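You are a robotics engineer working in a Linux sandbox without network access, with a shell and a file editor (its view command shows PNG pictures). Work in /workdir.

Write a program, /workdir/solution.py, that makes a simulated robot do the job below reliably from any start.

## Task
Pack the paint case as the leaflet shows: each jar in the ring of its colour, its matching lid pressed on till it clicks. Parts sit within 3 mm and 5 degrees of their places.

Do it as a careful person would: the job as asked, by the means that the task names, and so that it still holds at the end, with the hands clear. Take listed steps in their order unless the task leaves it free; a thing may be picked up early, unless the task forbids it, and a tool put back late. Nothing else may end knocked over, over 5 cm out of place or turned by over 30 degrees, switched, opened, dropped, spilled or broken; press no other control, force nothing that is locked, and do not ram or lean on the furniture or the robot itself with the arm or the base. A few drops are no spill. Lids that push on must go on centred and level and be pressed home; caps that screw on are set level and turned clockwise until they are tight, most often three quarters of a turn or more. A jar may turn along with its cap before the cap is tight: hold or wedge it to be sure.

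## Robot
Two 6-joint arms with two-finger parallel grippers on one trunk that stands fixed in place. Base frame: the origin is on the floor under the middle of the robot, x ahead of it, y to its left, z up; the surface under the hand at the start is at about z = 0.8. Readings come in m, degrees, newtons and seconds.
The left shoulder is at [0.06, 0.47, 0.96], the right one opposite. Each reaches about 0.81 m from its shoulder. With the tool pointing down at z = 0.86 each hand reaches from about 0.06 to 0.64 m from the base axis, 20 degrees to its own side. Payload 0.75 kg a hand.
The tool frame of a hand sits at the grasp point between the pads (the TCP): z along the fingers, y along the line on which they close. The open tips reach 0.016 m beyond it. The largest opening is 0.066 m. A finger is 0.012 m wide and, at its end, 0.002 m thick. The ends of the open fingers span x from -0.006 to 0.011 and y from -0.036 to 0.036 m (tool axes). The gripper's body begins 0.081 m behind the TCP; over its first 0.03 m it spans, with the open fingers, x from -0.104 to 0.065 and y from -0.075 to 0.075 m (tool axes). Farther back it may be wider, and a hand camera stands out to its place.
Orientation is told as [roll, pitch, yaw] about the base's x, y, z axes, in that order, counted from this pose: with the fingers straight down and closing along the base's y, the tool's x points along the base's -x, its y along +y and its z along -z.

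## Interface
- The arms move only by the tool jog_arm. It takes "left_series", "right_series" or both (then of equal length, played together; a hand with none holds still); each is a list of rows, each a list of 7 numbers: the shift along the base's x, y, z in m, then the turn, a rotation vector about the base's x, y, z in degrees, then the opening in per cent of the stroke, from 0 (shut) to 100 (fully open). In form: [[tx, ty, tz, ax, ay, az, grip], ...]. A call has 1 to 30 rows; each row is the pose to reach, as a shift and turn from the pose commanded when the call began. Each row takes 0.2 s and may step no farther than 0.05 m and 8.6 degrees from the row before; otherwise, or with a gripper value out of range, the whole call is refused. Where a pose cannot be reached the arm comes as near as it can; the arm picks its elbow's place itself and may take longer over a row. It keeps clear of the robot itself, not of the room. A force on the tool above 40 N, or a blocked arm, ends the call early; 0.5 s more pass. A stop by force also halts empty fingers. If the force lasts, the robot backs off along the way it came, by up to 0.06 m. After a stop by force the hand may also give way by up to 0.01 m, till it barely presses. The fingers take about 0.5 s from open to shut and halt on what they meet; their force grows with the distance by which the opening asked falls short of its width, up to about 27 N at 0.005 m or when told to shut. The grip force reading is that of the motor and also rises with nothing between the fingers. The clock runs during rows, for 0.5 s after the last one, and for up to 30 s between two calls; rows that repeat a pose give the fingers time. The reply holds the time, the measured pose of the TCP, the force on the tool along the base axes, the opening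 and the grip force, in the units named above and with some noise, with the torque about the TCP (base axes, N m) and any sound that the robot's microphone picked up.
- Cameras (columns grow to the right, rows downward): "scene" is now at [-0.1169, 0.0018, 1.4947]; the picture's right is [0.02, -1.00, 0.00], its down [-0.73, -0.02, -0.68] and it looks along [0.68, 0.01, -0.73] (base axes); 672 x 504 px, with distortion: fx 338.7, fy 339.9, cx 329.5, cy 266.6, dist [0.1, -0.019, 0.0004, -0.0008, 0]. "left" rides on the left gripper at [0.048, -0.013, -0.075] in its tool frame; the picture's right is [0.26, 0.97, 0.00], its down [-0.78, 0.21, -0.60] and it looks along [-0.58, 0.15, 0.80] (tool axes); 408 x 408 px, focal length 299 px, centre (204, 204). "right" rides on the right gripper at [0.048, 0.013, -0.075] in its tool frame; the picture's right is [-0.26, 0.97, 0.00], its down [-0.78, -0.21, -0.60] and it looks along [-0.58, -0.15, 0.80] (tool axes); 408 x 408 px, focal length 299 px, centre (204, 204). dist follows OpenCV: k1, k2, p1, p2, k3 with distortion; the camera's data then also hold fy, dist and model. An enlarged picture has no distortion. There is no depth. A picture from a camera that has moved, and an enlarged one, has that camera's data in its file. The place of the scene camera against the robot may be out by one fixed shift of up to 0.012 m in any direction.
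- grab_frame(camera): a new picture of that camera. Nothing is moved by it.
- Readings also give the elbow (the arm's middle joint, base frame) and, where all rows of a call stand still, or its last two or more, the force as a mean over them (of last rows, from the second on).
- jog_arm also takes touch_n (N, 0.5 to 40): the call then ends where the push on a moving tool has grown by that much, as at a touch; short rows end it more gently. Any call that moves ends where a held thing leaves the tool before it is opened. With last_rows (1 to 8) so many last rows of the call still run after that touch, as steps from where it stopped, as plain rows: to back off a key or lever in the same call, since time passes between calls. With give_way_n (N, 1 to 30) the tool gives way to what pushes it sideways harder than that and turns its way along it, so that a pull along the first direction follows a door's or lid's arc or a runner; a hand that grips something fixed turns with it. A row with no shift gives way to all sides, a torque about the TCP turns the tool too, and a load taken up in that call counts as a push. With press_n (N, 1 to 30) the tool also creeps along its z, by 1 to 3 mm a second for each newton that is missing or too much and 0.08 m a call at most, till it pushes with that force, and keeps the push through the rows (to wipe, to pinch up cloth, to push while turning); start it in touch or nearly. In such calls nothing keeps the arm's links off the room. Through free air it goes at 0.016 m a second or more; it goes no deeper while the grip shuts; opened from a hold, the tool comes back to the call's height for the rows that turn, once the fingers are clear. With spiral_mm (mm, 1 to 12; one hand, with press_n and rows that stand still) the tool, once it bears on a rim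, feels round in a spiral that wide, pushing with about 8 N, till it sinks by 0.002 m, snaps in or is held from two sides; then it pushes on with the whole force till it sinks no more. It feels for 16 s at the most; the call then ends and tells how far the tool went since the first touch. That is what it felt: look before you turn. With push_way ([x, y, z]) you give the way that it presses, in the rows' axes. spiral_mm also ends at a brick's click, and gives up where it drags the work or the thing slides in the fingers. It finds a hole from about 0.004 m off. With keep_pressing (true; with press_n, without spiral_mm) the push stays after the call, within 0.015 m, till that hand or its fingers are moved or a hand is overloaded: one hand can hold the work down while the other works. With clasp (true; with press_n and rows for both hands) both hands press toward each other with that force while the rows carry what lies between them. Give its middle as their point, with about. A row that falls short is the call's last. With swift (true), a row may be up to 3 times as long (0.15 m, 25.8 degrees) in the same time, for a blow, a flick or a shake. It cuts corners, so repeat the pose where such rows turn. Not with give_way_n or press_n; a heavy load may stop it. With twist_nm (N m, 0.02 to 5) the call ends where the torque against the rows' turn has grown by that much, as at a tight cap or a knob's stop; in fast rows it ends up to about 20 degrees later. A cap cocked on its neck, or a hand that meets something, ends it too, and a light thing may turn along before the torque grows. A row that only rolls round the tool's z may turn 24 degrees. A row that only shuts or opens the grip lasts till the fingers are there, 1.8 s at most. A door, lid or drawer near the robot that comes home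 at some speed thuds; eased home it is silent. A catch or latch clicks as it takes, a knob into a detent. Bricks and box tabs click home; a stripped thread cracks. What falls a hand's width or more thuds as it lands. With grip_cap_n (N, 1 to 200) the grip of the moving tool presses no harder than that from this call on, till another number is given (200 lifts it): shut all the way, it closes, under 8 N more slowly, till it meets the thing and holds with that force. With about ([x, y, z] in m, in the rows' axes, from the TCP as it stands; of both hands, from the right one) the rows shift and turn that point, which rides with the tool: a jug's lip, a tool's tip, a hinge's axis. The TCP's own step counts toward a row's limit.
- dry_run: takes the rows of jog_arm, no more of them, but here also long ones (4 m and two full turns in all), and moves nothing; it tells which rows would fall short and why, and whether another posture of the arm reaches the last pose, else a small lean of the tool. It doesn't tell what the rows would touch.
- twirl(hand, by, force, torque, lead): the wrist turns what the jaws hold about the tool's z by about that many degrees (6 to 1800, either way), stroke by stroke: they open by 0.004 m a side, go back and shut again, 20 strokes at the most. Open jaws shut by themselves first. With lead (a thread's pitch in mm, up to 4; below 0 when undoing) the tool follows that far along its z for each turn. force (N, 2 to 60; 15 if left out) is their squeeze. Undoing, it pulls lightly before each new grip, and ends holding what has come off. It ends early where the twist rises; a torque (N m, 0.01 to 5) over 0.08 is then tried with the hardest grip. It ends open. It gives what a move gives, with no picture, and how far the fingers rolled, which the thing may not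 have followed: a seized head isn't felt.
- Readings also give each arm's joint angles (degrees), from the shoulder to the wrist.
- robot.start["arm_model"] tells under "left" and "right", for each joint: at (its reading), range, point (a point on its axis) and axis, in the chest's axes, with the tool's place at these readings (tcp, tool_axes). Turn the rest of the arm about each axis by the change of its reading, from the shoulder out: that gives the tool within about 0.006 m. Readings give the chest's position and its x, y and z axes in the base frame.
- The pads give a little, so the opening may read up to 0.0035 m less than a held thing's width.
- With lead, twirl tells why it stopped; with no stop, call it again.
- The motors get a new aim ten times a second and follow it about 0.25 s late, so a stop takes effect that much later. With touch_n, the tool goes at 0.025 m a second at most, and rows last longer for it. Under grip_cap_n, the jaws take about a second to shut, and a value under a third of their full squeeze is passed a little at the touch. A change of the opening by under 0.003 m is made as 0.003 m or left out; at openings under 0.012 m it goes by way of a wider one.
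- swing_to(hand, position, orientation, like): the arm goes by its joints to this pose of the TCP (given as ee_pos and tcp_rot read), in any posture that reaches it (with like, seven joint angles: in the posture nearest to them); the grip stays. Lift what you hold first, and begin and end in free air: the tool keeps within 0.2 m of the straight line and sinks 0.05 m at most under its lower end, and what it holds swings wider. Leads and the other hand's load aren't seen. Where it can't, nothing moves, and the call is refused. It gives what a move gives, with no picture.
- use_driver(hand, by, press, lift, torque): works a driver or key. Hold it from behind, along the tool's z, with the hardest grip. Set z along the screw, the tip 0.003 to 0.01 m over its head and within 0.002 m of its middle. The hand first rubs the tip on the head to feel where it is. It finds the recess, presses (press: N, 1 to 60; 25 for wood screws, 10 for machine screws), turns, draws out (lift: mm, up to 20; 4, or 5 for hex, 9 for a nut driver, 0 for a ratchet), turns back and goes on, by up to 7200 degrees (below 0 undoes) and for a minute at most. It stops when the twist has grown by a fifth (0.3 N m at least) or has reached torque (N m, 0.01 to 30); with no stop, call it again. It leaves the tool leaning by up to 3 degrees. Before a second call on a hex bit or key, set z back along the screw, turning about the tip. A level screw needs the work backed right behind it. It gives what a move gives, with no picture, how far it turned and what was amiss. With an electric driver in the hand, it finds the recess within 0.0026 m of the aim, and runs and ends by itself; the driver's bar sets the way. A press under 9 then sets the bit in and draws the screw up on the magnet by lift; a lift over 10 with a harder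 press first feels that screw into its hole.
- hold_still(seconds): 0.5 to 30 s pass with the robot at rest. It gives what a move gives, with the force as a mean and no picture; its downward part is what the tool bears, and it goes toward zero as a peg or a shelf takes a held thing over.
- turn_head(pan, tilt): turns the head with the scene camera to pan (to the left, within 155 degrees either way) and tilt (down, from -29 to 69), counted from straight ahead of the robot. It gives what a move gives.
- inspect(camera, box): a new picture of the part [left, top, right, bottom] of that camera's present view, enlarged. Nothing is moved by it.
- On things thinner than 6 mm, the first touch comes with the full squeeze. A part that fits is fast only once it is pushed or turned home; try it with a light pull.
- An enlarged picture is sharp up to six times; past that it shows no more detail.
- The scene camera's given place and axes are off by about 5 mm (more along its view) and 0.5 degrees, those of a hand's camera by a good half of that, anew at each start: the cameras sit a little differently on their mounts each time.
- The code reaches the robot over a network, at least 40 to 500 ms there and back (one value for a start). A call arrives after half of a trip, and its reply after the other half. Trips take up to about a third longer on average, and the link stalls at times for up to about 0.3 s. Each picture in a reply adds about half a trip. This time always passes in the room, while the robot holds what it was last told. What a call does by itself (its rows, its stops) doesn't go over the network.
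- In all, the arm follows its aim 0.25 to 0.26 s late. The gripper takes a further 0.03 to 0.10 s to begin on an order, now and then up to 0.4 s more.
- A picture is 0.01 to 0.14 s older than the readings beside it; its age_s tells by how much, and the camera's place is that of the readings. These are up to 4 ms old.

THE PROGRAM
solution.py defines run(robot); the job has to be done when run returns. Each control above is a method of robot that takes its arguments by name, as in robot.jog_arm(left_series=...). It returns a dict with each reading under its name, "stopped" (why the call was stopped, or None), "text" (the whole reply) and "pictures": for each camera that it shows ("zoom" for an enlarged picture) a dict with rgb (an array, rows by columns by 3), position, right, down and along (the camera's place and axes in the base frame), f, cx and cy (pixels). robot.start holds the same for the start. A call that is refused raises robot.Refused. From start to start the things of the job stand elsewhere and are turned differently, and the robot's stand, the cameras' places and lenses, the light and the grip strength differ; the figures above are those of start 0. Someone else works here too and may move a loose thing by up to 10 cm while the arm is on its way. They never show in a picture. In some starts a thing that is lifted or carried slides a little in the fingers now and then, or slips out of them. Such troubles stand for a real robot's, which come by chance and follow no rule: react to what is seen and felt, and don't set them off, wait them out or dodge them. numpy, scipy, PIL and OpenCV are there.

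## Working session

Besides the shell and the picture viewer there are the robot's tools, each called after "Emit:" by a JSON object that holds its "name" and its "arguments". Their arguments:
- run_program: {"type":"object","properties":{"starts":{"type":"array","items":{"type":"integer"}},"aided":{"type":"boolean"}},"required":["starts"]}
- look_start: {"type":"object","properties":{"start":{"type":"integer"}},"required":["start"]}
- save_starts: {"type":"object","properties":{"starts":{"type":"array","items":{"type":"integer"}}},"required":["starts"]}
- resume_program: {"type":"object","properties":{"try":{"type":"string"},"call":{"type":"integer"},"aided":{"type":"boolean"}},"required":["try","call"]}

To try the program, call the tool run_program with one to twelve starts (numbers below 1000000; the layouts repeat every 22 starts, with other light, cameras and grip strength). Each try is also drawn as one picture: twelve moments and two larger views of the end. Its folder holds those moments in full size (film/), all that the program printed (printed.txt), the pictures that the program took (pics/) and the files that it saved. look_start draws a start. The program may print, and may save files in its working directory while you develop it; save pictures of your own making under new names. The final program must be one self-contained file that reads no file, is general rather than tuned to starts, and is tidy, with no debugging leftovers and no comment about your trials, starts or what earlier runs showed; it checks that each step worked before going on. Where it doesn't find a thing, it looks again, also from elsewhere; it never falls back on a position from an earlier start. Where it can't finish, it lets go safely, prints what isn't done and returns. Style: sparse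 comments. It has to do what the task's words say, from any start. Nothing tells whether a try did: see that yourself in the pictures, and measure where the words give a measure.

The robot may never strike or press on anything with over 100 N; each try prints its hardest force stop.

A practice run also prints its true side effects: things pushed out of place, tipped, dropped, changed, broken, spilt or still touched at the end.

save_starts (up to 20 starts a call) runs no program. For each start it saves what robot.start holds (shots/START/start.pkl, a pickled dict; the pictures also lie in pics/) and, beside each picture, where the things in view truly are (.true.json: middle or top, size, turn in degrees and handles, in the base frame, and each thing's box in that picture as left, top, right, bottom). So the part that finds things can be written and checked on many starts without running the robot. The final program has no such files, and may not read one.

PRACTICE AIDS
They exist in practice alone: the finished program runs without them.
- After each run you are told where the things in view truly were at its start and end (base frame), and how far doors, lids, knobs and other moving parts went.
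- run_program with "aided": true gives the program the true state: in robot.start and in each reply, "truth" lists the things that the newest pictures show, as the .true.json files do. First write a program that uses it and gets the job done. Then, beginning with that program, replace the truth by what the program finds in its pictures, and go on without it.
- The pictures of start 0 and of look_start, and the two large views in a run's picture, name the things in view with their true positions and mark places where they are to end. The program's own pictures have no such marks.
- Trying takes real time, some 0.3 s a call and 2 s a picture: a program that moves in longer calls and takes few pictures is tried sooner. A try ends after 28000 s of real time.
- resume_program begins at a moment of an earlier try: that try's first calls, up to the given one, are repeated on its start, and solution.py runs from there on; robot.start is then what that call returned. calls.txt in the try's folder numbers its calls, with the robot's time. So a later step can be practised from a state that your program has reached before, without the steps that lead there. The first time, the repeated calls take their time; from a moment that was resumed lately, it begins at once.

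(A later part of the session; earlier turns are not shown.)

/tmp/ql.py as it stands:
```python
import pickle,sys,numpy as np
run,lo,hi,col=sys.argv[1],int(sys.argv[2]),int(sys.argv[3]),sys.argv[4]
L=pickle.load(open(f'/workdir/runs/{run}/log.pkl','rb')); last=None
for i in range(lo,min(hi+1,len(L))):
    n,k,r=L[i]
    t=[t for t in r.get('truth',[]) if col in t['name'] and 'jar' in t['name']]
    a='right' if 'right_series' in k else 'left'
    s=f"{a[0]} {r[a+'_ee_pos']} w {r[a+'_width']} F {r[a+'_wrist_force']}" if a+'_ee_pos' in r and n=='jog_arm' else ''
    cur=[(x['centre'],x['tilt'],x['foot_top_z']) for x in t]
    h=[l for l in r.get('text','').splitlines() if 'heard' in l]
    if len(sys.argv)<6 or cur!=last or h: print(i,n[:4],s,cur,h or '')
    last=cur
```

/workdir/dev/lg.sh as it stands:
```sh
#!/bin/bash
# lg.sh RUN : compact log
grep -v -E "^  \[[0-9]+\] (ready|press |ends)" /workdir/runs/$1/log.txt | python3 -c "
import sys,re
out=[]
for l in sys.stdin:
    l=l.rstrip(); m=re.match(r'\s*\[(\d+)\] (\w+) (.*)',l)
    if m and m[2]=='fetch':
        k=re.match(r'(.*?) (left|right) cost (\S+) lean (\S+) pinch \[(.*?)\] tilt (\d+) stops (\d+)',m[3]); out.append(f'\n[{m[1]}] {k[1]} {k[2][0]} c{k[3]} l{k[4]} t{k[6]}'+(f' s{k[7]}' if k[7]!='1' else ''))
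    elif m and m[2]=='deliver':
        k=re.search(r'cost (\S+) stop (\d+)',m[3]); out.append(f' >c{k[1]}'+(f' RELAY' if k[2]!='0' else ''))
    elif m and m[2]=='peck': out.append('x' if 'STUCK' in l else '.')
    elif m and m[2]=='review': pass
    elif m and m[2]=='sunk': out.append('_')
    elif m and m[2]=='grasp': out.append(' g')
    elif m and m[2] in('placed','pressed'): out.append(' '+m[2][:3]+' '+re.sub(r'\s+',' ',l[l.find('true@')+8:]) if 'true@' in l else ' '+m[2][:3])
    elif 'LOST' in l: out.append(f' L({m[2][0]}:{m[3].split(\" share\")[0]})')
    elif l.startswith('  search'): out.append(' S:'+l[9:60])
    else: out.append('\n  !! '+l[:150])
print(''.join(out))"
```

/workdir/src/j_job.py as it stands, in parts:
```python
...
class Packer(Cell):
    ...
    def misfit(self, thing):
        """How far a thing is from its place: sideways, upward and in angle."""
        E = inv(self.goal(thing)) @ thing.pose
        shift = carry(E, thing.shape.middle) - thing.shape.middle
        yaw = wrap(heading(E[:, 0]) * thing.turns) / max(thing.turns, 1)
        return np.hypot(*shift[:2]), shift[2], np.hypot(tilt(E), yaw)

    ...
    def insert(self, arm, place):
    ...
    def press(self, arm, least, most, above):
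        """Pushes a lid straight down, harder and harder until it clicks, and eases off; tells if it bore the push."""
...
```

```bash
cd /workdir && cat src/f_arm.py && ls runs | tail -30 && python3 dev/snaps.py 027 032
```

```text
# ---------------------------------------------------------------- arms

DOWN = np.diag([-1.0, 1.0, -1.0])
RANGES = np.array([(-175, 175), (-104, 70), (2, 178), (-175, 175), (-105, 126), (-175, 175)]) * DEG
UPPER, FORE, WRIST = np.hypot(.06, .3), .3, .1997
CROOK = np.arctan2(.06, .3)
STRETCH = .597
OPEN = .066
STIFFNESS = np.array([43, 265, 227, 22, 37, 10])
FLEX = spread(.4 * MM, .2 * DEG)


def pointing(yaw, lean=0.0):
    return rz(yaw) @ ry(-lean) @ DOWN


def chain(side, q):
    """The frames of the six joints and the tool's."""
    steps = ((rz(side * q[0]), (.06, -.47 * side, .96)), (ry(q[1]), (0, 0, 0)), (ry(q[2]), (.06, 0, .3)),
             (rz(side * q[3]), (0, 0, FORE)), (ry(q[4]), (0, 0, 0)), (rz(side * q[5]), (0, 0, 0)),
             (None, (0, 0, WRIST)))
    return list(itertools.accumulate((pose(*step) for step in steps), np.matmul))


def solve(side, T):
    """Joint angles for tool poses, elbow up and wrist bent down, and the span from shoulder to wrist."""
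    R = T[..., :3, :3]
    x, y, h = np.moveaxis(T[..., :3, 3] - WRIST * R[..., 2] - (.06, -.47 * side, .96), -1, 0)
    waist, span = np.arctan2(y, x), np.sqrt(x ** 2 + y ** 2 + h ** 2)
    reach = np.minimum(span, STRETCH + .006)
    bend = np.arccos(np.clip((reach ** 2 - UPPER ** 2 - FORE ** 2) / (2 * UPPER * FORE), -1, 1))
    upper = np.arccos(np.clip(h / reach, -1, 1)) - np.arctan2(FORE * np.sin(bend), UPPER + FORE * np.cos(bend))
    cw, sw, cp, sp = np.cos(waist), np.sin(waist), np.cos(upper + bend), np.sin(upper + bend)
    back = np.stack([cw * cp, sw * cp, -sp, -sw, cw, 0 * cw, cw * sp, sw * sp, cp], -1).reshape(R.shape)
    M = back @ R
    return np.stack([side * waist, upper - CROOK, bend + CROOK, side * np.arctan2(M[..., 1, 2], M[..., 0, 2]),
                     np.arccos(np.clip(M[..., 2, 2], -1, 1)), side * np.arctan2(M[..., 2, 1], -M[..., 2, 0])], -1), span


class Arm:
    """One arm. Joint angles are as read; poses are where the tool is believed truly to be."""

    def __init__(self, robot, name, belief):
        self.robot, self.name, self.belief = robot, name, belief
        self.side = -1 if name == 'left' else 1
        self.base = Part(belief, np.eye(4), spread(1 * MM, .1 * DEG))
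        self.errors = Part(belief, np.eye(4), spread(1.5 * DEG, 1.5 * DEG))
        self.flex = Part(belief, np.eye(4), FLEX)
        self.q, self.width, self.grip = None, OPEN, OPEN
        self.load, self.hold, self.clicked = None, None, False
        self.read(robot.start)
        mount = inv(chain(self.side, self.q)[-1]) @ camera_pose(robot.start['pictures'][name])
        self.mount = Part(belief, mount, spread(np.array([2, 2, 4]) * MM, .3 * DEG))
        self.band = np.array([.07, .75, .35, .15, .14, .05]) * DEG
        self.slack, self.aim = np.zeros(6), self.q

    def read(self, reply):
        roll, pitch, yaw = np.array(reply[self.name + '_tcp_rot']) * DEG
        self.width = reply[self.name + '_width']
        self.clicked |= any(sound in reply.get('text', '') for sound in ('snap', 'click'))
        self.note(pose(rz(yaw) @ ry(pitch) @ rx(roll) @ DOWN, reply[self.name + '_ee_pos']))

    def note(self, reading):
        q = solve(self.side, reading)[0]
        if self.q is not None:
            moved = np.linalg.norm(q - self.q) / DEG
            keep = np.exp(-moved / 40)
            self.flex.value = twist(untwist(self.flex.value) * keep)
            self.flex.fade(keep, FLEX * (1 - keep ** 2))
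            self.errors.loosen(.008 * DEG * moved ** .5, .008 * DEG * moved ** .5)
        self.q = q

    def links(self, q):
        return [self.base.value @ F for F in chain(self.side, q + untwist(self.errors.value))]

    def at(self, q):
        return self.links(q)[-1] @ self.flex.value

    @property
    def pose(self):
        return self.at(self.q)

    def frame(self):
        *joints, T = self.links(self.q)
        J = self.base.after(self.belief.origin())[1]
        axes = np.array([F[:3, 1] if i in (1, 2, 4) else F[:3, 2] * self.side for i, F in enumerate(joints)])
        J[:, self.errors.span] = np.c_[np.cross([F[:3, 3] for F in joints], axes), axes].T
        return self.flex.after((T, J))

    def solve(self, T):
        q, span = solve(self.side, inv(self.base.value) @ T @ inv(self.flex.value))
        return q - untwist(self.errors.value), span

    def line(self, A, B, step):
        n = int(np.ceil(max(gap(A, B)[0] / step, gap(A, B)[1] / (200 * step), 1)))
        return list(self.solve(np.array([between(A, B, (k + 1) / n) for k in range(n)]))[0])

    def jog(self, aims):
        """Commands joint angles, a row each; returns the reply of the last call made."""
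        reply = None
        for first in range(0, len(aims), 30):
            start, rows = chain(self.side, self.aim)[-1], []
            for q in aims[first:first + 30]:
                T = chain(self.side, q)[-1]
                rows.append(np.r_[T[:3, 3] - start[:3, 3], rotvec(T[:3, :3] @ start[:3, :3].T) / DEG,
                                  np.clip(100 * self.grip / OPEN, 0, 100)].tolist())
            reply = self.robot.jog_arm(**{self.name + '_series': rows})
            self.aim = q
            self.read(reply)
            if reply['stopped']:
                self.anchor(0 * self.slack)
                break
        return reply

    def anchor(self, slack):
        self.slack, self.aim = slack, self.q + slack

    def follow(self, path, free=True):
        """Leads the joints along a path, each ahead by its friction. In free air, a miss is put down to the aim."""
        aims, last, before = [], self.aim - self.slack, self.aim
        gain = .6 + .4 * ramp(np.linalg.norm(path[-1] - last), 0, 20 * DEG)
        for q in path:
            self.slack = np.clip(self.slack + 8 * (q - last), -self.band, self.band)
            shift, turn = gap(*(chain(self.side, a)[-1] for a in (before, q + self.slack)))
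            n = int(np.ceil(max(shift / .042, turn / (7.5 * DEG), 1)))
            aims += [before + (q + self.slack - before) * (k + 1) / n for k in range(n)]
            last, before = q, aims[-1]
        reply = self.jog(aims)
        if reply['stopped']:
            raise Trouble(f'the {self.name} arm was stopped: {reply["stopped"]}')
        if free:
            self.aim = self.aim + gain * (self.q + self.slack - self.aim)

    def straight(self, T, step=10 * MM, free=True):
        self.follow(self.line(self.at(self.aim - self.slack), T, step), free)

    def run_up(self, T, way, length):
        """A path to a pose along a way, which draws back first so that each joint arrives from a known side."""
        start = shifted(T, -way * length)
        first, q = self.solve(start)[0], self.solve(T)[0]
        sign = np.where(q - first + [0, .1 * DEG, 0, 0, 0, 0] < 0, -1, 1)
        back = first - sign * np.array([.3, .25, .3, .6, .6, .6]) * DEG
        return [back, back, first] + self.line(start, T, max(2.5 * MM, length / 6))

    def give(self, force):
        """How far the joints' aims must lead for the tool to press straight down with this force."""
        J = self.frame()[1][:, self.errors.span]
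        torque = -force * (J[:3] + np.cross(J[3:].T, carry(self.pose, PINCH)).T)[2]
        return torque / STIFFNESS + np.clip(4 * torque / STIFFNESS, -self.band, self.band)

    def squeeze(self, width):
        self.grip = np.clip(width, 0, OPEN)
        self.jog([self.aim] * 2)

    def screens(self, own):
        """The shapes by which the arm hides things, from its own camera or from another."""
        links, T = self.links(self.q), self.pose
        bones = [pose(aligning(UP, unit(links[i + 1][:3, 3] - links[i][:3, 3])), links[i][:3, 3]) for i in (1, 2)]
        return [(finger_shape(self.width), T, -.8 * MM)] + (
            [] if own else [(HAND_SHAPE, T, -3 * MM)] + [(LINK_SHAPE, B, 0) for B in bones])
026_start315
026_start316
026_start317
027_start319
027_start321
027_start322
027_start323
027_start324
027_start325
027_start334
027_start337
028_start1017
028_start1018
028_start1022
028_start1024
028_start1030
028_start1031
028_start1032
028_start1033
029_start1024
030_start1024
031_start1024
032_start1024
032_start337
032_start440
032_start441
032_start442
032_start443
032_start448
032_start449
027_start319 f15:red(-0.3) f11:yel(-0.3) h11:bla f15:whi(-0.3) h11:blu f15:gre
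027_start321 h11:yel(-0.3) h11:red(-0.3) h11:whi(-0.3) f15:blu **press+1:bla h11:gre
027_start322 f15:whi(-0.3) f19:gre h11:bla h7:yel(-0.3) f19:red(-0.3) h11:blu
027_start323 f15:red(-0.3) h11:yel(-0.3) h11:bla h11:whi(-0.3) h11:blu f19:gre
027_start324 f11:yel(-0.3) f19:whi(-0.3) f15:red(-0.3) h11:gre f15:blu h11:bla
027_start325 h7:red(-0.3) h11:gre f19:yel(-0.3) h11:bla h11:whi(-0.3) h11:blu
027_start334 h11:yel(-0.3) f15:whi(-0.3) f15:red(-0.3) f15:blu h11:gre f15:bla
027_start337 f11:red(-0.3) h7:whi(-0.3) **press+2:blu f19:gre h11:yel(-0.3) h7:bla
032_start1024 f15:red(-0.3) f15:yel(-0.3) h11:blu f15:whi(-0.3) f19:bla h11:gre
032_start337 f11:red(-0.3) h7:whi(-0.3) f11:blu f19:gre **press+2:yel(1.7) h11:bla
032_start440 f11:red(-0.3) f11:yel(-0.3) h7:bla h11:whi(-0.3) f15:blu h11:gre
032_start441 f23:red(-0.3) f19:blu h11:whi(-0.3) f19:gre f19:bla f19:yel(-0.3)
032_start442 f15:yel(-0.3) f19:whi(-0.3) f15:red(-0.3) f15:blu f19:gre f19:bla
032_start443 h7:red(-0.3) f15:yel(-0.3) h11:bla h11:whi(-0.3) h11:blu f19:gre
032_start448 f15:red(-0.3) **press+1:bla h7:yel(-0.3) f15:blu h11:whi(-0.3) h11:gre
032_start449 f11:yel(-0.3) h11:red(-0.3) f15:blu f11:bla h11:gre f11:whi(-0.3)
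```

```bash
cd /workdir && dev/lg.sh 032_start337 | cut -c1-190 | grep -n -i -A14 -B14 "\[58[0-9]\]" | head -70; python3 /tmp/ql.py 032_start337 570 625 yellow
```

```text
570 jog_ l [0.3026, 0.3607, 0.8744] w 0.0366 F [0.0, -0.3, -7.7] [([0.432, 0.121, 0.832], 0, [0.809, 0.855]), ([0.3, 0.363, 0.862], 0, [0.855, 0.869])] 
571 grab  [([0.432, 0.121, 0.832], 0, [0.809, 0.855]), ([0.3, 0.363, 0.862], 0, [0.855, 0.869])] 
572 jog_ l [0.4335, 0.1198, 0.8822] w 0.0366 F [1.5, -1.6, 2.9] [([0.432, 0.121, 0.832], 0, [0.809, 0.855]), ([0.432, 0.123, 0.869], 1, [0.862, 0.875])] 
573 grab  [([0.432, 0.121, 0.832], 0, [0.809, 0.855]), ([0.432, 0.123, 0.868], 1, [0.862, 0.875])] 
574 insp  [([0.432, 0.121, 0.832], 0, [0.809, 0.855]), ([0.432, 0.123, 0.868], 1, [0.861, 0.875])] 
575 jog_ l [0.4333, 0.1168, 0.8786] w 0.0366 F [1.5, -1.5, 4.5] [([0.432, 0.121, 0.832], 0, [0.809, 0.855]), ([0.432, 0.12, 0.865], 0, [0.858, 0.872])] 
576 grab  [([0.432, 0.121, 0.832], 0, [0.809, 0.855]), ([0.432, 0.12, 0.865], 0, [0.858, 0.871])] 
577 insp  [([0.432, 0.121, 0.832], 0, [0.809, 0.855]), ([0.432, 0.12, 0.865], 0, [0.858, 0.871])] 
578 jog_ l [0.4341, 0.118, 0.8761] w 0.0366 F [1.8, -2.0, 4.6] [([0.432, 0.121, 0.832], 0, [0.809, 0.855]), ([0.433, 0.121, 0.862], 1, [0.855, 0.869])] 
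579 jog_ l [0.4337, 0.1183, 0.87] w 0.0366 F [-1.2, 2.0, 3.7] [([0.432, 0.121, 0.832], 0, [0.809, 0.855]), ([0.432, 0.121, 0.856], 0, [0.85, 0.863])] 
580 jog_ l [0.433, 0.1184, 0.8673] w 0.0366 F [6.5, -5.7, 6.0] [([0.432, 0.121, 0.832], 0, [0.809, 0.855]), ([0.432, 0.121, 0.854], 0, [0.847, 0.86])] 
581 jog_ l [0.433, 0.1182, 0.8668] w 0.0366 F [-6.7, 6.0, 10.0] [([0.432, 0.121, 0.832], 0, [0.809, 0.855]), ([0.431, 0.121, 0.853], 0, [0.847, 0.86])] 
582 jog_ l [0.4335, 0.1179, 0.8651] w 0.0363 F [2.7, -2.7, 16.0] [([0.432, 0.121, 0.832], 0, [0.809, 0.855]), ([0.432, 0.121, 0.853], 0, [0.847, 0.86])] 
583 jog_ l [0.4333, 0.1182, 0.8654] w 0.0363 F [-5.1, 4.4, 4.1] [([0.432, 0.121, 0.832], 0, [0.809, 0.855]), ([0.432, 0.121, 0.854], 0, [0.847, 0.86])] 
584 jog_ l [0.4333, 0.1181, 0.8655] w 0.0462 F [0.8, -0.5, 0.5] [([0.432, 0.121, 0.832], 0, [0.809, 0.855]), ([0.432, 0.121, 0.854], 0, [0.847, 0.86])] ['heard: snap']
585 jog_ l [0.4349, 0.1176, 0.9116] w 0.0462 F [0.5, -0.4, -7.3] [([0.432, 0.121, 0.832], 0, [0.809, 0.855]), ([0.432, 0.121, 0.854], 0, [0.847, 0.86])] 
586 grab  [([0.432, 0.121, 0.832], 0, [0.809, 0.855]), ([0.432, 0.121, 0.854], 0, [0.847, 0.86])] 
587 jog_ l [0.4336, 0.1165, 0.9047] w 0.0 F [2.8, -2.1, 5.1] [([0.432, 0.121, 0.832], 0, [0.809, 0.855]), ([0.432, 0.121, 0.854], 0, [0.847, 0.86])] 
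588 grab  [([0.432, 0.121, 0.832], 0, [0.809, 0.855]), ([0.432, 0.121, 0.854], 0, [0.847, 0.86])] 
589 insp  [([0.432, 0.121, 0.832], 0, [0.809, 0.855]), ([0.432, 0.121, 0.854], 0, [0.847, 0.86])] 
590 jog_ l [0.4324, 0.1179, 0.8845] w 0.0 F [1.5, -1.7, 4.3] [([0.432, 0.121, 0.832], 0, [0.809, 0.855]), ([0.432, 0.121, 0.854], 0, [0.847, 0.86])] 
591 jog_ l [0.4337, 0.1175, 0.8836] w 0.0 F [2.0, -1.7, 3.8] [([0.432, 0.121, 0.832], 0, [0.809, 0.855]), ([0.432, 0.121, 0.854], 0, [0.847, 0.86])] 
592 jog_ l [0.4331, 0.1184, 0.8775] w 0.0 F [8.2, -7.0, 9.6] [([0.432, 0.121, 0.832], 0, [0.809, 0.855]), ([0.432, 0.121, 0.854], 0, [0.847, 0.86])] 
593 jog_ l [0.4331, 0.1184, 0.8774] w 0.0 F [5.2, -5.7, 11.6] [([0.432, 0.121, 0.832], 0, [0.809, 0.855]), ([0.432, 0.121, 0.854], 0, [0.847, 0.86])] 
594 jog_ l [0.4331, 0.1184, 0.8774] w 0.0 F [8.1, -7.5, 16.0] [([0.432, 0.121, 0.832], 0, [0.809, 0.855]), ([0.432, 0.121, 0.854], 0, [0.847, 0.86])] 
595 jog_ l [0.4331, 0.1185, 0.8773] w 0.0 F [2.9, -2.3, 16.4] [([0.432, 0.121, 0.832], 0, [0.809, 0.855]), ([0.432, 0.121, 0.854], 0, [0.847, 0.86])] 
596 jog_ l [0.4328, 0.1187, 0.8773] w 0.0 F [-1.9, 1.1, 19.1] [([0.432, 0.121, 0.832], 0, [0.809, 0.855]), ([0.431, 0.121, 0.854], 0, [0.847, 0.86])] 
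597 jog_ l [0.4328, 0.1187, 0.8772] w 0.0 F [1.6, -1.9, 24.3] [([0.432, 0.121, 0.832], 0, [0.809, 0.855]), ([0.431, 0.121, 0.854], 0, [0.847, 0.86])] 
598 jog_ l [0.4326, 0.1189, 0.8771] w 0.0 F [1.7, -2.1, 28.6] [([0.431, 0.121, 0.832], 0, [0.809, 0.855]), ([0.431, 0.122, 0.854], 0, [0.847, 0.86])] 
599 jog_ l [0.4326, 0.1191, 0.8774] w 0.0 F [6.1, -6.8, 6.3] [([0.431, 0.121, 0.832], 0, [0.809, 0.855]), ([0.431, 0.121, 0.854], 0, [0.847, 0.86])] 
600 jog_ l [0.4316, 0.1198, 0.9044] w 0.0 F [0.0, -0.7, -6.6] [([0.431, 0.121, 0.832], 0, [0.809, 0.855]), ([0.431, 0.121, 0.854], 0, [0.847, 0.86])] 
601 grab  [([0.431, 0.121, 0.832], 0, [0.809, 0.855]), ([0.431, 0.121, 0.854], 0, [0.847, 0.86])] 
602 insp  [([0.431, 0.121, 0.832], 0, [0.809, 0.855]), ([0.431, 0.121, 0.854], 0, [0.847, 0.86])] 
603 jog_ l [0.2658, 0.4262, 0.8973] w 0.0498 F [8.1, -2.9, 0.8] [([0.431, 0.121, 0.832], 0, [0.809, 0.855]), ([0.431, 0.121, 0.854], 0, [0.847, 0.86])] 
604 grab  [([0.431, 0.121, 0.832], 0, [0.809, 0.855]), ([0.431, 0.121, 0.854], 0, [0.847, 0.86])] 
605 jog_ l [0.2632, 0.4288, 0.8523] w 0.0498 F [1.8, -0.6, 5.2] [([0.431, 0.121, 0.832], 0, [0.809, 0.855]), ([0.431, 0.121, 0.854], 0, [0.847, 0.86])] 
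606 grab  [([0.431, 0.121, 0.832], 0, [0.809, 0.855]), ([0.431, 0.121, 0.854], 0, [0.847, 0.86])] 
607 jog_ l [0.2628, 0.4292, 0.8422] w 0.0498 F [2.0, -0.3, 5.0] [([0.431, 0.121, 0.832], 0, [0.809, 0.855]), ([0.431, 0.121, 0.854], 0, [0.847, 0.86])] 
608 jog_ l [0.2645, 0.43, 0.8312] w 0.0498 F [2.3, -0.4, 5.4] [([0.431, 0.121, 0.832], 0, [0.809, 0.855]), ([0.431, 0.121, 0.854], 0, [0.847, 0.86])] 
609 jog_ l [0.2631, 0.4302, 0.8259] w 0.0498 F [2.3, -0.6, 5.3] [([0.431, 0.121, 0.832], 0, [0.809, 0.855]), ([0.431, 0.121, 0.854], 0, [0.847, 0.86])] 
610 jog_ l [0.2629, 0.4303, 0.8257] w 0.0372 F [-0.4, -0.2, 5.2] [([0.431, 0.121, 0.832], 0, [0.809, 0.855]), ([0.431, 0.121, 0.854], 0, [0.847, 0.86])] 
611 jog_ l [0.2632, 0.429, 0.8716] w 0.0372 F [0.7, 0.7, -9.0] [([0.431, 0.121, 0.832], 0, [0.809, 0.855]), ([0.431, 0.121, 0.854], 0, [0.847, 0.86])] 
612 grab  [([0.431, 0.121, 0.832], 0, [0.809, 0.855]), ([0.431, 0.121, 0.854], 0, [0.847, 0.86])] 
613 jog_ l [0.3847, 0.0609, 0.8809] w 0.0372 F [1.9, -1.7, 3.9] [([0.431, 0.121, 0.832], 0, [0.809, 0.855]), ([0.431, 0.121, 0.854], 0, [0.847, 0.86])] 
614 grab  [([0.431, 0.121, 0.832], 0, [0.809, 0.855]), ([0.431, 0.121, 0.854], 0, [0.847, 0.86])] 
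615 insp  [([0.431, 0.121, 0.832], 0, [0.809, 0.855]), ([0.431, 0.121, 0.854], 0, [0.847, 0.86])] 
616 jog_ l [0.3808, 0.0554, 0.8804] w 0.0372 F [3.2, -2.5, 4.4] [([0.431, 0.121, 0.832], 0, [0.809, 0.855]), ([0.431, 0.121, 0.854], 0, [0.847, 0.86])] 
617 grab  [([0.431, 0.121, 0.832], 0, [0.809, 0.855]), ([0.431, 0.121, 0.854], 0, [0.847, 0.86])] 
618 insp  [([0.431, 0.121, 0.832], 0, [0.809, 0.855]), ([0.431, 0.121, 0.854], 0, [0.847, 0.86])] 
619 jog_ l [0.3828, 0.0564, 0.8801] w 0.0372 F [1.7, -2.0, 4.4] [([0.431, 0.121, 0.832], 0, [0.809, 0.855]), ([0.431, 0.121, 0.854], 0, [0.847, 0.86])] 
620 jog_ l [0.3822, 0.0579, 0.8732] w 0.0372 F [1.2, -1.0, 4.3] [([0.431, 0.121, 0.832], 0, [0.809, 0.855]), ([0.431, 0.121, 0.854], 0, [0.847, 0.86])] 
621 jog_ l [0.3822, 0.0594, 0.8698] w 0.0372 F [-6.2, 3.8, 2.1] [([0.431, 0.121, 0.832], 0, [0.809, 0.855]), ([0.431, 0.121, 0.854], 0, [0.847, 0.86])] 
622 jog_ l [0.3821, 0.0584, 0.868] w 0.0372 F [4.1, -4.3, 11.6] [([0.431, 0.121, 0.832], 0, [0.809, 0.855]), ([0.431, 0.121, 0.854], 0, [0.847, 0.86])] 
623 jog_ l [0.3822, 0.0581, 0.8666] w 0.0372 F [-2.0, 1.1, 17.2] [([0.431, 0.121, 0.832], 0, [0.809, 0.855]), ([0.431, 0.121, 0.854], 0, [0.847, 0.86])] ['heard: snap']
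624 jog_ l [0.3821, 0.0582, 0.8668] w 0.0372 F [1.9, -1.9, 4.1] [([0.431, 0.121, 0.832], 0, [0.809, 0.855]), ([0.431, 0.121, 0.854], 0, [0.847, 0.86])] 
625 jog_ l [0.3821, 0.0582, 0.8669] w 0.0471 F [3.3, -1.8, 0.9] [([0.431, 0.121, 0.832], 0, [0.809, 0.855]), ([0.431, 0.121, 0.854], 0, [0.847, 0.86])] 
```

```bash
cd /workdir && cat src/i_cell.py
```

```text
# ---------------------------------------------------------------- looking and moving

def grasps(*rows):
    return [Grasp(*row, lean) for row in rows for lean in LEANS]


def rest_doubt(T, shift):
    """How well the pose of a thing is known that has been seen resting, upright or not."""
    lean = (1.5 if tilt(T) < 5 * DEG else 9) * DEG
    A = adjoint(pose(T[:3, :3].T))
    return A @ spread([shift, shift, 4 * MM], [lean, lean, 5 * DEG]) @ A.T


class Cell:
    """The robot and what it knows of the table."""

    def __init__(self, robot):
        self.robot, self.belief = robot, Belief()
        self.arms = [Arm(robot, name, self.belief) for name in ('left', 'right')]
        self.head = Part(self.belief, np.eye(4), spread(8 * MM, .4 * DEG))
        self.gains = {camera: np.ones(3) for camera in [None] + self.arms}
        self.overview, self.map, self.things = None, None, {}
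        self.case = self.add('case', case_shape())
        self.add('mill', mill_shape())
        self.add('rack', rack_shape())
        self.add('muller', muller_shape(), 0, grasps((0, 59, 28.4, 0)))
        self.add('bottle', bottle_shape(), 0, grasps((0, 76, 21.6, 0), (0, 40, 42.6, 1)))
        self.add('soap', soap_shape(), 4, grasps((0, 48, 42, 0), (0, 32, 42, .5)))
        self.add('cup', cup_shape(), 0, grasps((0, 48, 45.6, 0), (0, 32, 45, .5)))
        for name, length, paint in (('dark divider', 141, 'walnut'), ('pale divider', 125, 'birch')):
            self.add(name, divider_shape(length, paint, paint == 'birch'), 2,
                     grasps((37.5 - length / 2, 28, 6, 0), (-18, 28, 6, .4), (25, 28, 6, .8)))
        colours = sorted(RINGS, key=lambda c: c in ('white', 'black'))
        for colour in colours:
            self.add(colour + ' jar', jar_shape(colour), 0, grasps((0, 27, 36, 0), (0, 31, 36, .3), (0, 13, 36, .6)))
        for colour in colours:
            self.add(colour + ' lid', lid_shape(colour), 0, grasps((0, 6.5, 38, 0), (0, 8, 38, .2), (0, 9.5, 38, .6)))

    def add(self, name, *details):
        self.things[name] = Thing(self.belief, name, *details)
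        return self.things[name]

    def other(self, arm):
        return self.arms[arm is self.arms[0]]

    def known(self, but=None):
        return [t for t in self.things.values() if t.known and t is not but]

    def terrain(self, *but):
        standing = [t for t in self.things.values() if t.holder not in self.arms and t not in but]
        return Terrain([carry(B, t.shape.cloud) for t in standing for B in ([t.pose] if t.known else t.hints[:1])])

    def eye(self, pic):
        return pic.arm.mount.after(pic.arm.frame()) if pic.arm else self.head.after(self.belief.origin())

    def picture(self, shots, arm=None):
        return Picture(shots, self.gains[arm], arm)

    def balance(self, pic):
        """Sets a camera's colour balance by the case's grey insert."""
        T = inv(self.eye(pic)[0]) @ self.case.pose
        uv, paint, _ = self.sight(pic, self.case, T).skin(T, 9999)
        if (paint == PAINT['grey']).sum() > 40:
            self.gains[pic.arm] *= GREY / np.median(sample(pic.rgb, uv[paint == PAINT['grey']]), 0)

    def hand_picture(self, arm):
        arm.flex.loosen(.2 * MM, .03 * DEG)
        return self.picture([self.robot.grab_frame(camera=arm.name)['pictures'][arm.name]], arm)

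    def pixel(self, X):
        """Where points lie in the scene camera's whole, distorted picture."""
        view, X = self.overview, carry(inv(self.head.value), np.atleast_2d(X))
        K = np.array([[view['f'], 0, view['cx']], [0, view.get('fy', view['f']), view['cy']], [0, 0, 1]])
        return cv2.projectPoints(X, np.zeros(3), np.zeros(3), K, np.array(view.get('dist', [0.0] * 5)))[0][:, 0]

    def zoom(self, uv):
        size = np.array(self.overview['rgb'].shape[1::-1])
        half = size / 2 * np.clip((np.ptp(uv, axis=0) / size).max(), 1 / 6, 1)
        middle = np.clip((uv.min(0) + uv.max(0)) / 2, half, size - half)
        return self.robot.inspect(camera='scene', box=np.r_[middle - half, middle + half].tolist())['pictures']['zoom']

    def scene_picture(self, point, reach):
        around = reach * np.array([[.7, 0, 0], [-.7, 0, 0], [0, 1, 0], [0, -1, 0]])
        return self.picture([self.zoom(self.pixel(point + around))])

    def hands(self, pic):
        return [screen for arm in self.arms for screen in arm.screens(arm is pic.arm)]

    def sight(self, pic, thing, T):
        back = inv(self.eye(pic)[0])
        screens = [(shape, back @ S, slack) for shape, S, slack in self.hands(pic)]
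        centre = carry(T, thing.shape.middle)
        for other in self.known(thing):
            S = back @ other.pose
            X = carry(S, other.shape.middle)
            aside = np.linalg.norm(X - centre * np.clip(X @ centre / (centre @ centre), 0, 1))
            if aside < thing.shape.radius + other.shape.radius:
                near = other is self.case or other.holder is thing or thing.holder is other.holder is self.case
                screens.append((other.shape, S, .3 * MM if near else -.7 * MM))
        return Sight(pic, thing.shape, back[:3, 2], screens)

    def observe(self, pic, *things):
        """Refines things in a picture. For each: True if it is there, False if not, None if it is out of sight."""
        verdicts = []
        for thing in things:
            T, H, S = self.belief.relate(self.eye(pic), thing.frame())
            sight = self.sight(pic, thing, T)
            edges = sight.outline(T)[0]
            if len(edges) < 22 or edges[:, 11].sum() < 8:
                verdicts.append(None)
                continue
            d, info, share = sight.locate(T, S)
            odd = d @ np.linalg.solve(S, d) > 20
            held_down = thing.holder is self.case and (thing.fast or any(arm.load for arm in self.arms))
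            if (share < .68 or odd) and not held_down:
                slip = self.slip(thing)
                wide = sight.locate(T, S + slip)
                if wide[2] > share + (-.03 if odd else .12) and sight.painted(T @ twist(wide[0])) > .3:
                    thing.fade(1, slip)
                    S, (d, info, share) = S + slip, wide
            familiar = (thing.checked or thing is self.case) and d @ np.linalg.solve(S, d) < 5
            there = (share > (.5 if familiar else .7)
                     or share > .3 and sight.painted(T @ twist(d), shaded=thing.holder in self.arms) > .28)
            if there:
                blur, depth = .12 * MM / thing.shape.radius, np.r_[inv(T)[:3, 3], 0, 0, 0]
                self.belief.learn(H, S, d, info, spread(.12 * MM, blur) + 3 * blur ** 2 * np.outer(depth, depth))
            trace(self, pic, thing, sight, T, d, S, share, there)
            verdicts.append(there)
        return verdicts

    def slip(self, thing):
        """How far a thing may have been shifted unnoticed and still be recognised."""
        if thing.holder in self.arms:
            A = adjoint(inv(thing.value) @ pose(None, PINCH))
            return A @ spread(np.array([3, .5, 4]) * MM, np.array([2, 9, 2]) * DEG) @ A.T
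        if thing.kind == 'divider' and thing.upright:
            return spread(4 * MM, np.array([.5, 1.5, 6]) * DEG)
        return spread(4 * MM, 6 * DEG) if thing.grips else spread([5 * MM, 5 * MM, 0], [0, 0, 1.5 * DEG])

    def taken(self, pic, but):
        """At half size, the parts of a picture that show known things."""
        mask, back = np.zeros(pic.coarse.shape[:2], np.float32), inv(self.eye(pic)[0])
        for other in self.known(but):
            X = carry(back @ other.pose, other.shape.cloud)
            if other.grips and X[:, 2].min() > .02:
                cv2.fillConvexPoly(mask, cv2.convexHull((pic.project(X) / 2).astype(np.int32)), 1)
        return mask

    def search(self, pic, thing):
        """Looks for a thing all over a picture. What a hand's camera finds is checked in the view from above."""
        case, stray = self.case.pose, self.straying(thing)
        near, far = (-.14, .15) if thing.last is None else (-.21, .22)
        u, v = np.mgrid[-.63:.64:.07, near:far if thing.grips else .3:.07].reshape(2, -1)
        search = Search(pic, self.eye(pic)[0], thing.shape, self.taken(pic, thing), stray, self.ground)
        poses = search.candidates(carry(case, np.c_[u, v, 0 * u])[:, :2], *postures(thing, heading(case[:, 0])))
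        found, poses, middle = [], poses + thing.hints, pose(None, thing.shape.middle)
        poses += [B @ middle @ pose(rx(np.pi)) @ inv(middle) for B in poses if thing.shape.round and tilt(B) > 75 * DEG]
        for B in poses:
            merit, _, B = self.judge(pic, thing, B)
            if pic.arm and merit > .2:
                second, weight, _ = self.judge(self.map, thing, B)
                merit = (merit + second) / (1 + weight)
            found.append((merit - .03 * tilt(B) ** .5 - .3 * self.clashes(thing, B) - stray(B), B))
        found.sort(key=lambda f: -f[0])
        trace_search(self, thing, found, pic)
        if not pic.arm:
            thing.hints = [B for merit, B in found[:4] if merit > .2]
        for merit, B in found[:1]:
            if merit > (.42 if thing.grips else .25):
                thing.put(B, rest_doubt(B, 3 * MM), self.case if self.in_case(B[:2, 3]) else None)
                if not self.observe(pic, thing)[0]:
                    thing.holder, thing.known = None, False
                elif pic.arm:
                    self.observe(self.map, thing)
                thing.checked = bool(pic.arm)
        return thing.known

    def judge(self, pic, thing, B):
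        """The merit of a pose for a thing in a picture, the most that its view allows, and that pose refined."""
        eye, shape = self.eye(pic)[0], thing.shape
        T = inv(eye) @ B
        sight = self.sight(pic, thing, T)
        if len(sight.outline(T)[0]) < 22:
            return 0, 0, B
        d, _, share = sight.locate(T, rest_doubt(B, 3 * MM if pic.arm else 2 * MM), np.inf)
        T = T @ twist(d)
        shown = len(sight.outline(T, 9999)[0]) / max(len(Sight(pic, shape, UP).outline(T, 9999)[0]), 1)
        most = pic.holds(pic.project(carry(T, shape.cloud))).mean() ** .5 * shown ** .35
        merit = most * share * sight.painted(T) ** .5 * (1 - .5 * shape.round * sight.spilt(T))
        if thing.name == 'cup' and tilt(eye @ T) > 40 * DEG:
            merit *= 1 - .4 * sight.reversed(T)
        return merit, most, eye @ T

    def in_case(self, xy):
        return (abs(carry(inv(self.case.pose), np.r_[xy, TABLE])[:2]) < self.case.shape.hi[:2]).all()

    def ground(self, xy):
        if not self.in_case(xy):
            return TABLE + BOARD / 2
        return TABLE + (INSERT if carry(inv(self.case.pose), np.r_[xy, TABLE])[0] < 28 * MM else FLOOR) * MM

    def straying(self, thing):
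        """How unlikely a place is for a thing: it is expected where it was, or else near its like."""
        like = [t.pose[:2, 3] for t in self.known(thing) if t.kind == thing.kind and not t.holder]
        near = [thing.last] if thing.last is not None else like if thing.grips else []
        reach = .06 if thing.kind == 'divider' else .15

        def stray(B):
            xy = B[:2, 3]
            away = min((ramp(np.linalg.norm(xy - other), reach, 3 * reach) for other in near), default=0)
            away += ramp(np.linalg.norm(xy - self.case.pose[:2, 3]), .58, .72)
            refuted = sum(np.linalg.norm(xy - other) < 15 * MM for other in thing.refuted)
            return .2 * away + .08 * min(refuted, 2) + self.in_case(xy) * (.08 if thing.handled else .3)
        return stray

    def clashes(self, thing, B):
        X = carry(B, thing.shape.middle)
        return any((abs(carry(inv(t.pose), X) - t.shape.middle) < (t.shape.hi - t.shape.lo) / 2 - 3 * MM).all()
                   for t in self.known(thing) if t is not self.case)

    def survey(self):
        """Takes the whole table in one sharp picture, the map."""
        for arm in self.arms:
            self.park(arm)
        width = self.overview['rgb'].shape[1]
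        far, near = self.pixel([(.78, 0, TABLE + .05), (.2, 0, TABLE)])[:, 1]
        us, vs = np.linspace(18, width - 18, 5), np.linspace(far, near, 3)
        self.draw_map([self.zoom(np.array([[us[i] - 4, vs[k] - 4], [us[i + 1] + 4, vs[k + 1] + 4]]))
                       for i in range(4) for k in range(2)])

    def draw_map(self, shots):
        self.map = None  # two maps at once would take too much memory
        self.map = self.picture(shots)

    def find_case(self):
        self.case.loosen([1 * MM, 1 * MM, 0], [0, 0, .3 * DEG])
        if not (self.case.known and self.observe(self.map, self.case)[0]):
            rough = find_rings(self.map, self.eye(self.map)[0])
            self.case.put(rough, spread([8 * MM, 8 * MM, .3 * MM], [.001, .001, .03]))
            self.case.known = bool(self.observe(self.map, self.case)[0])
        return self.case.known

    def take_stock(self, anew=True):
        """Checks the known things in the map and looks for the others."""
        if anew:
            self.survey()
        if not self.find_case():
            raise Trouble('the case is not to be seen')
        for thing in self.known(self.case):
            if not thing.holder and self.observe(self.map, thing)[0] is False:
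                thing.forget()
        for thing in 2 * list(self.things.values()):
            if not thing.known:
                self.search(self.map, thing)

    def calibrate(self, pic):
        """Finds where a hand's camera sits from the open fingers in its picture."""
        arm = pic.arm
        T, H, S = self.belief.relate(self.eye(pic), arm.frame())
        sight = Sight(pic, finger_shape(arm.width), self.eye(pic)[0][2, :3])
        d, info, share = sight.locate(T, S, np.inf)
        if share > .4:
            self.belief.learn(H, S, d, info, spread(.3 * MM, .1 * DEG))

    def travel(self, arm, T):
        """Takes the hand over everything to a pose."""
        A, terrain = arm.pose, self.terrain()
        P = hand_points(max(arm.width, arm.grip))
        if arm.load:
            P = np.vstack([P, carry(arm.load.value, arm.load.shape.cloud[::3])])
        for rise in np.arange(0, .2, .015):
            z = min(A[2, 3], T[2, 3]) + rise
            A2, T2 = raised(A, max(z - A[2, 3], 0)), raised(T, max(z - T[2, 3], 0))
            qa, qb = arm.solve(A2)[0], arm.solve(T2)[0]
            n = int(np.ceil(max(gap(A2, T2)[0] / .028, abs(qb - qa).max() / (6 * DEG)))) + 2
            s = np.arange(1, n + 1) / n
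            across = [qa + (qb - qa) * k for k in s - .1 * np.sin(2 * np.pi * s)]
            X = np.array([carry(arm.at(q), P) for q in [qa] + across])
            if terrain.shortfall(X) < -14 * MM:
                break
        up = arm.line(A, A2, .02) if A2[2, 3] > A[2, 3] else []
        down = arm.line(T2, T, .015) if T2[2, 3] > T[2, 3] else []
        arm.follow(up + across + down)

    def hover(self, arm, T):
        """Takes the empty hand to a pose, or as far above it as is safe."""
        short = self.terrain().shortfall(carry(T, hand_points(arm.grip)))
        self.travel(arm, raised(T, max(short + 10 * MM, 0)))

    def view(self, arm, point, yaw):
        """A picture of a point by a hand's camera, if possible with the hand turned to yaw."""
        yaws = np.arange(-180, 180, 15) * DEG
        sight = carry(arm.mount.value, UP * .27)
        turns = [pointing(a, lean * DEG) for lean in (0, 12, 24) for a in yaws]
        T = np.array([pose(R, point - R @ sight) for R in turns])
        self.hover(arm, T[np.argmin(strain(arm, T) + np.tile(wrap(yaws - yaw) ** 2, 3))])
        return self.hand_picture(arm)

    def roughness(self, xy, radius):
        """How little a spot looked like bare, level wood in the last picture of the table, from 0 to 1."""
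        offsets = np.mgrid[-1:1:21j, -1:1:21j].reshape(2, -1).T
        P = xy + offsets[np.hypot(*offsets.T) <= 1] * radius
        uv = self.map.project(carry(inv(self.head.value), np.c_[P, np.full(len(P), TABLE + BOARD / 2)]))
        hsv = self.map.colour(uv)
        dark, bright = np.percentile(hsv[:, 2], [3, 97])
        return max(ramp(dark / (bright + 1e-6), .82, .62), ramp(likeness(hsv, PAINT['wood']).mean(), .9, .7))

    def park(self, arm):
        home = pose(pointing(0), (.3, -.5 * arm.side, 1.12))
        if gap(arm.pose, home)[0] > .05:
            self.travel(arm, home)
```

```bash
cd /workdir && cp /tmp/src_028/j_job.py /tmp/src_028/e_belief.py src/ && python3 - <<'E'
import sys
sys.path.insert(0,'/workdir/dev'); from ed import sub
sub('j',"            self.press(arm, 11, lambda: self.misfit(thing)[1])","            self.press(arm, 3, lambda: self.misfit(thing)[1])")
E
sed -n '/def press(self/,/def release/p' src/j_job.py; ./build.sh opt.py; python3 dev/unused.py
```

```text
    def press(self, arm, most, above):
        """Pushes a lid straight down, harder and harder until it clicks, and eases off again."""
        start, lead, relaxed = arm.pose, np.zeros(6), arm.give(1)
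        for force in range(3, most + 1, 4):
            if arm.clicked or above() < -3.5 * MM:
                break
            upright = arm.solve(raised(start, arm.pose[2, 3] - start[2, 3]))[0]
            lead += .6 * (upright - arm.q)
            aim = upright + lead + arm.give(force)
            reply = arm.jog([(arm.aim + aim) / 2, aim])
            note(self, 'press', arm.load, arm, force, above(), start, reply)
            if reply['stopped']:
                return
        aim = arm.q + relaxed
        arm.jog([arm.aim + (aim - arm.aim) * k / 3 for k in (1, 2, 3)])
        arm.slack = relaxed

    def press_home(self, lid):
        """Presses a lid that lies on its jar with the shut fingertips."""
        top = carry(lid.pose, UP * lid.shape.hi[2])
        turns = [pointing(yaw, lean) for yaw in np.arange(24) * np.pi / 12 for lean in np.arange(5) * 11 * DEG]
        tools = np.array([pose(R, top - R @ FINGERTIP) for R in turns])
        terrain = self.terrain(lid, *self.jar_of(lid))
        costs = np.array([ease(arm, tools, 0, terrain, TABLE) for arm in self.arms]) + reluctance(lid, tools)
        a, k = np.unravel_index(costs.argmin(), costs.shape)
        arm, R = self.arms[a], turns[k]
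        self.park(self.other(arm))
        arm.grip = 0
        self.hover(arm, raised(tools[k], 25 * MM))
        self.look(arm, lid)
        T = pose(R, carry(lid.pose, UP * lid.shape.hi[2]) - R @ FINGERTIP)
        for _ in range(2):
            arm.follow(arm.run_up(raised(T, 5 * MM), -UP, 8 * MM))
        arm.clicked = False
        arm.straight(raised(T, -1 * MM), 2 * MM, free=False)
        self.press(arm, 39, lambda: arm.pose[2, 3] - T[2, 3] + 4 * MM)
        arm.straight(raised(arm.pose, 30 * MM), 6 * MM)
        self.snap(lid, arm.clicked)
        lid.loosen(1 * MM, 2 * DEG)
        self.look(arm, lid)
        note(self, 'pressed', lid, arm)
        if not lid.fast:
            lid.shunned.append(T)
            raise Trouble(f'the {lid.name} has not clicked')

    def release(self, arm, holder):
unused def __getattr__
unused const SHORT
stored never loaded set()
undefined {'time', 'pickle', 'builtins'}
long [2112, 2123, 2126, 2127, 2135, 2136, 2142, 2147, 2150, 2152, 2153, 2163] lines 2164
```

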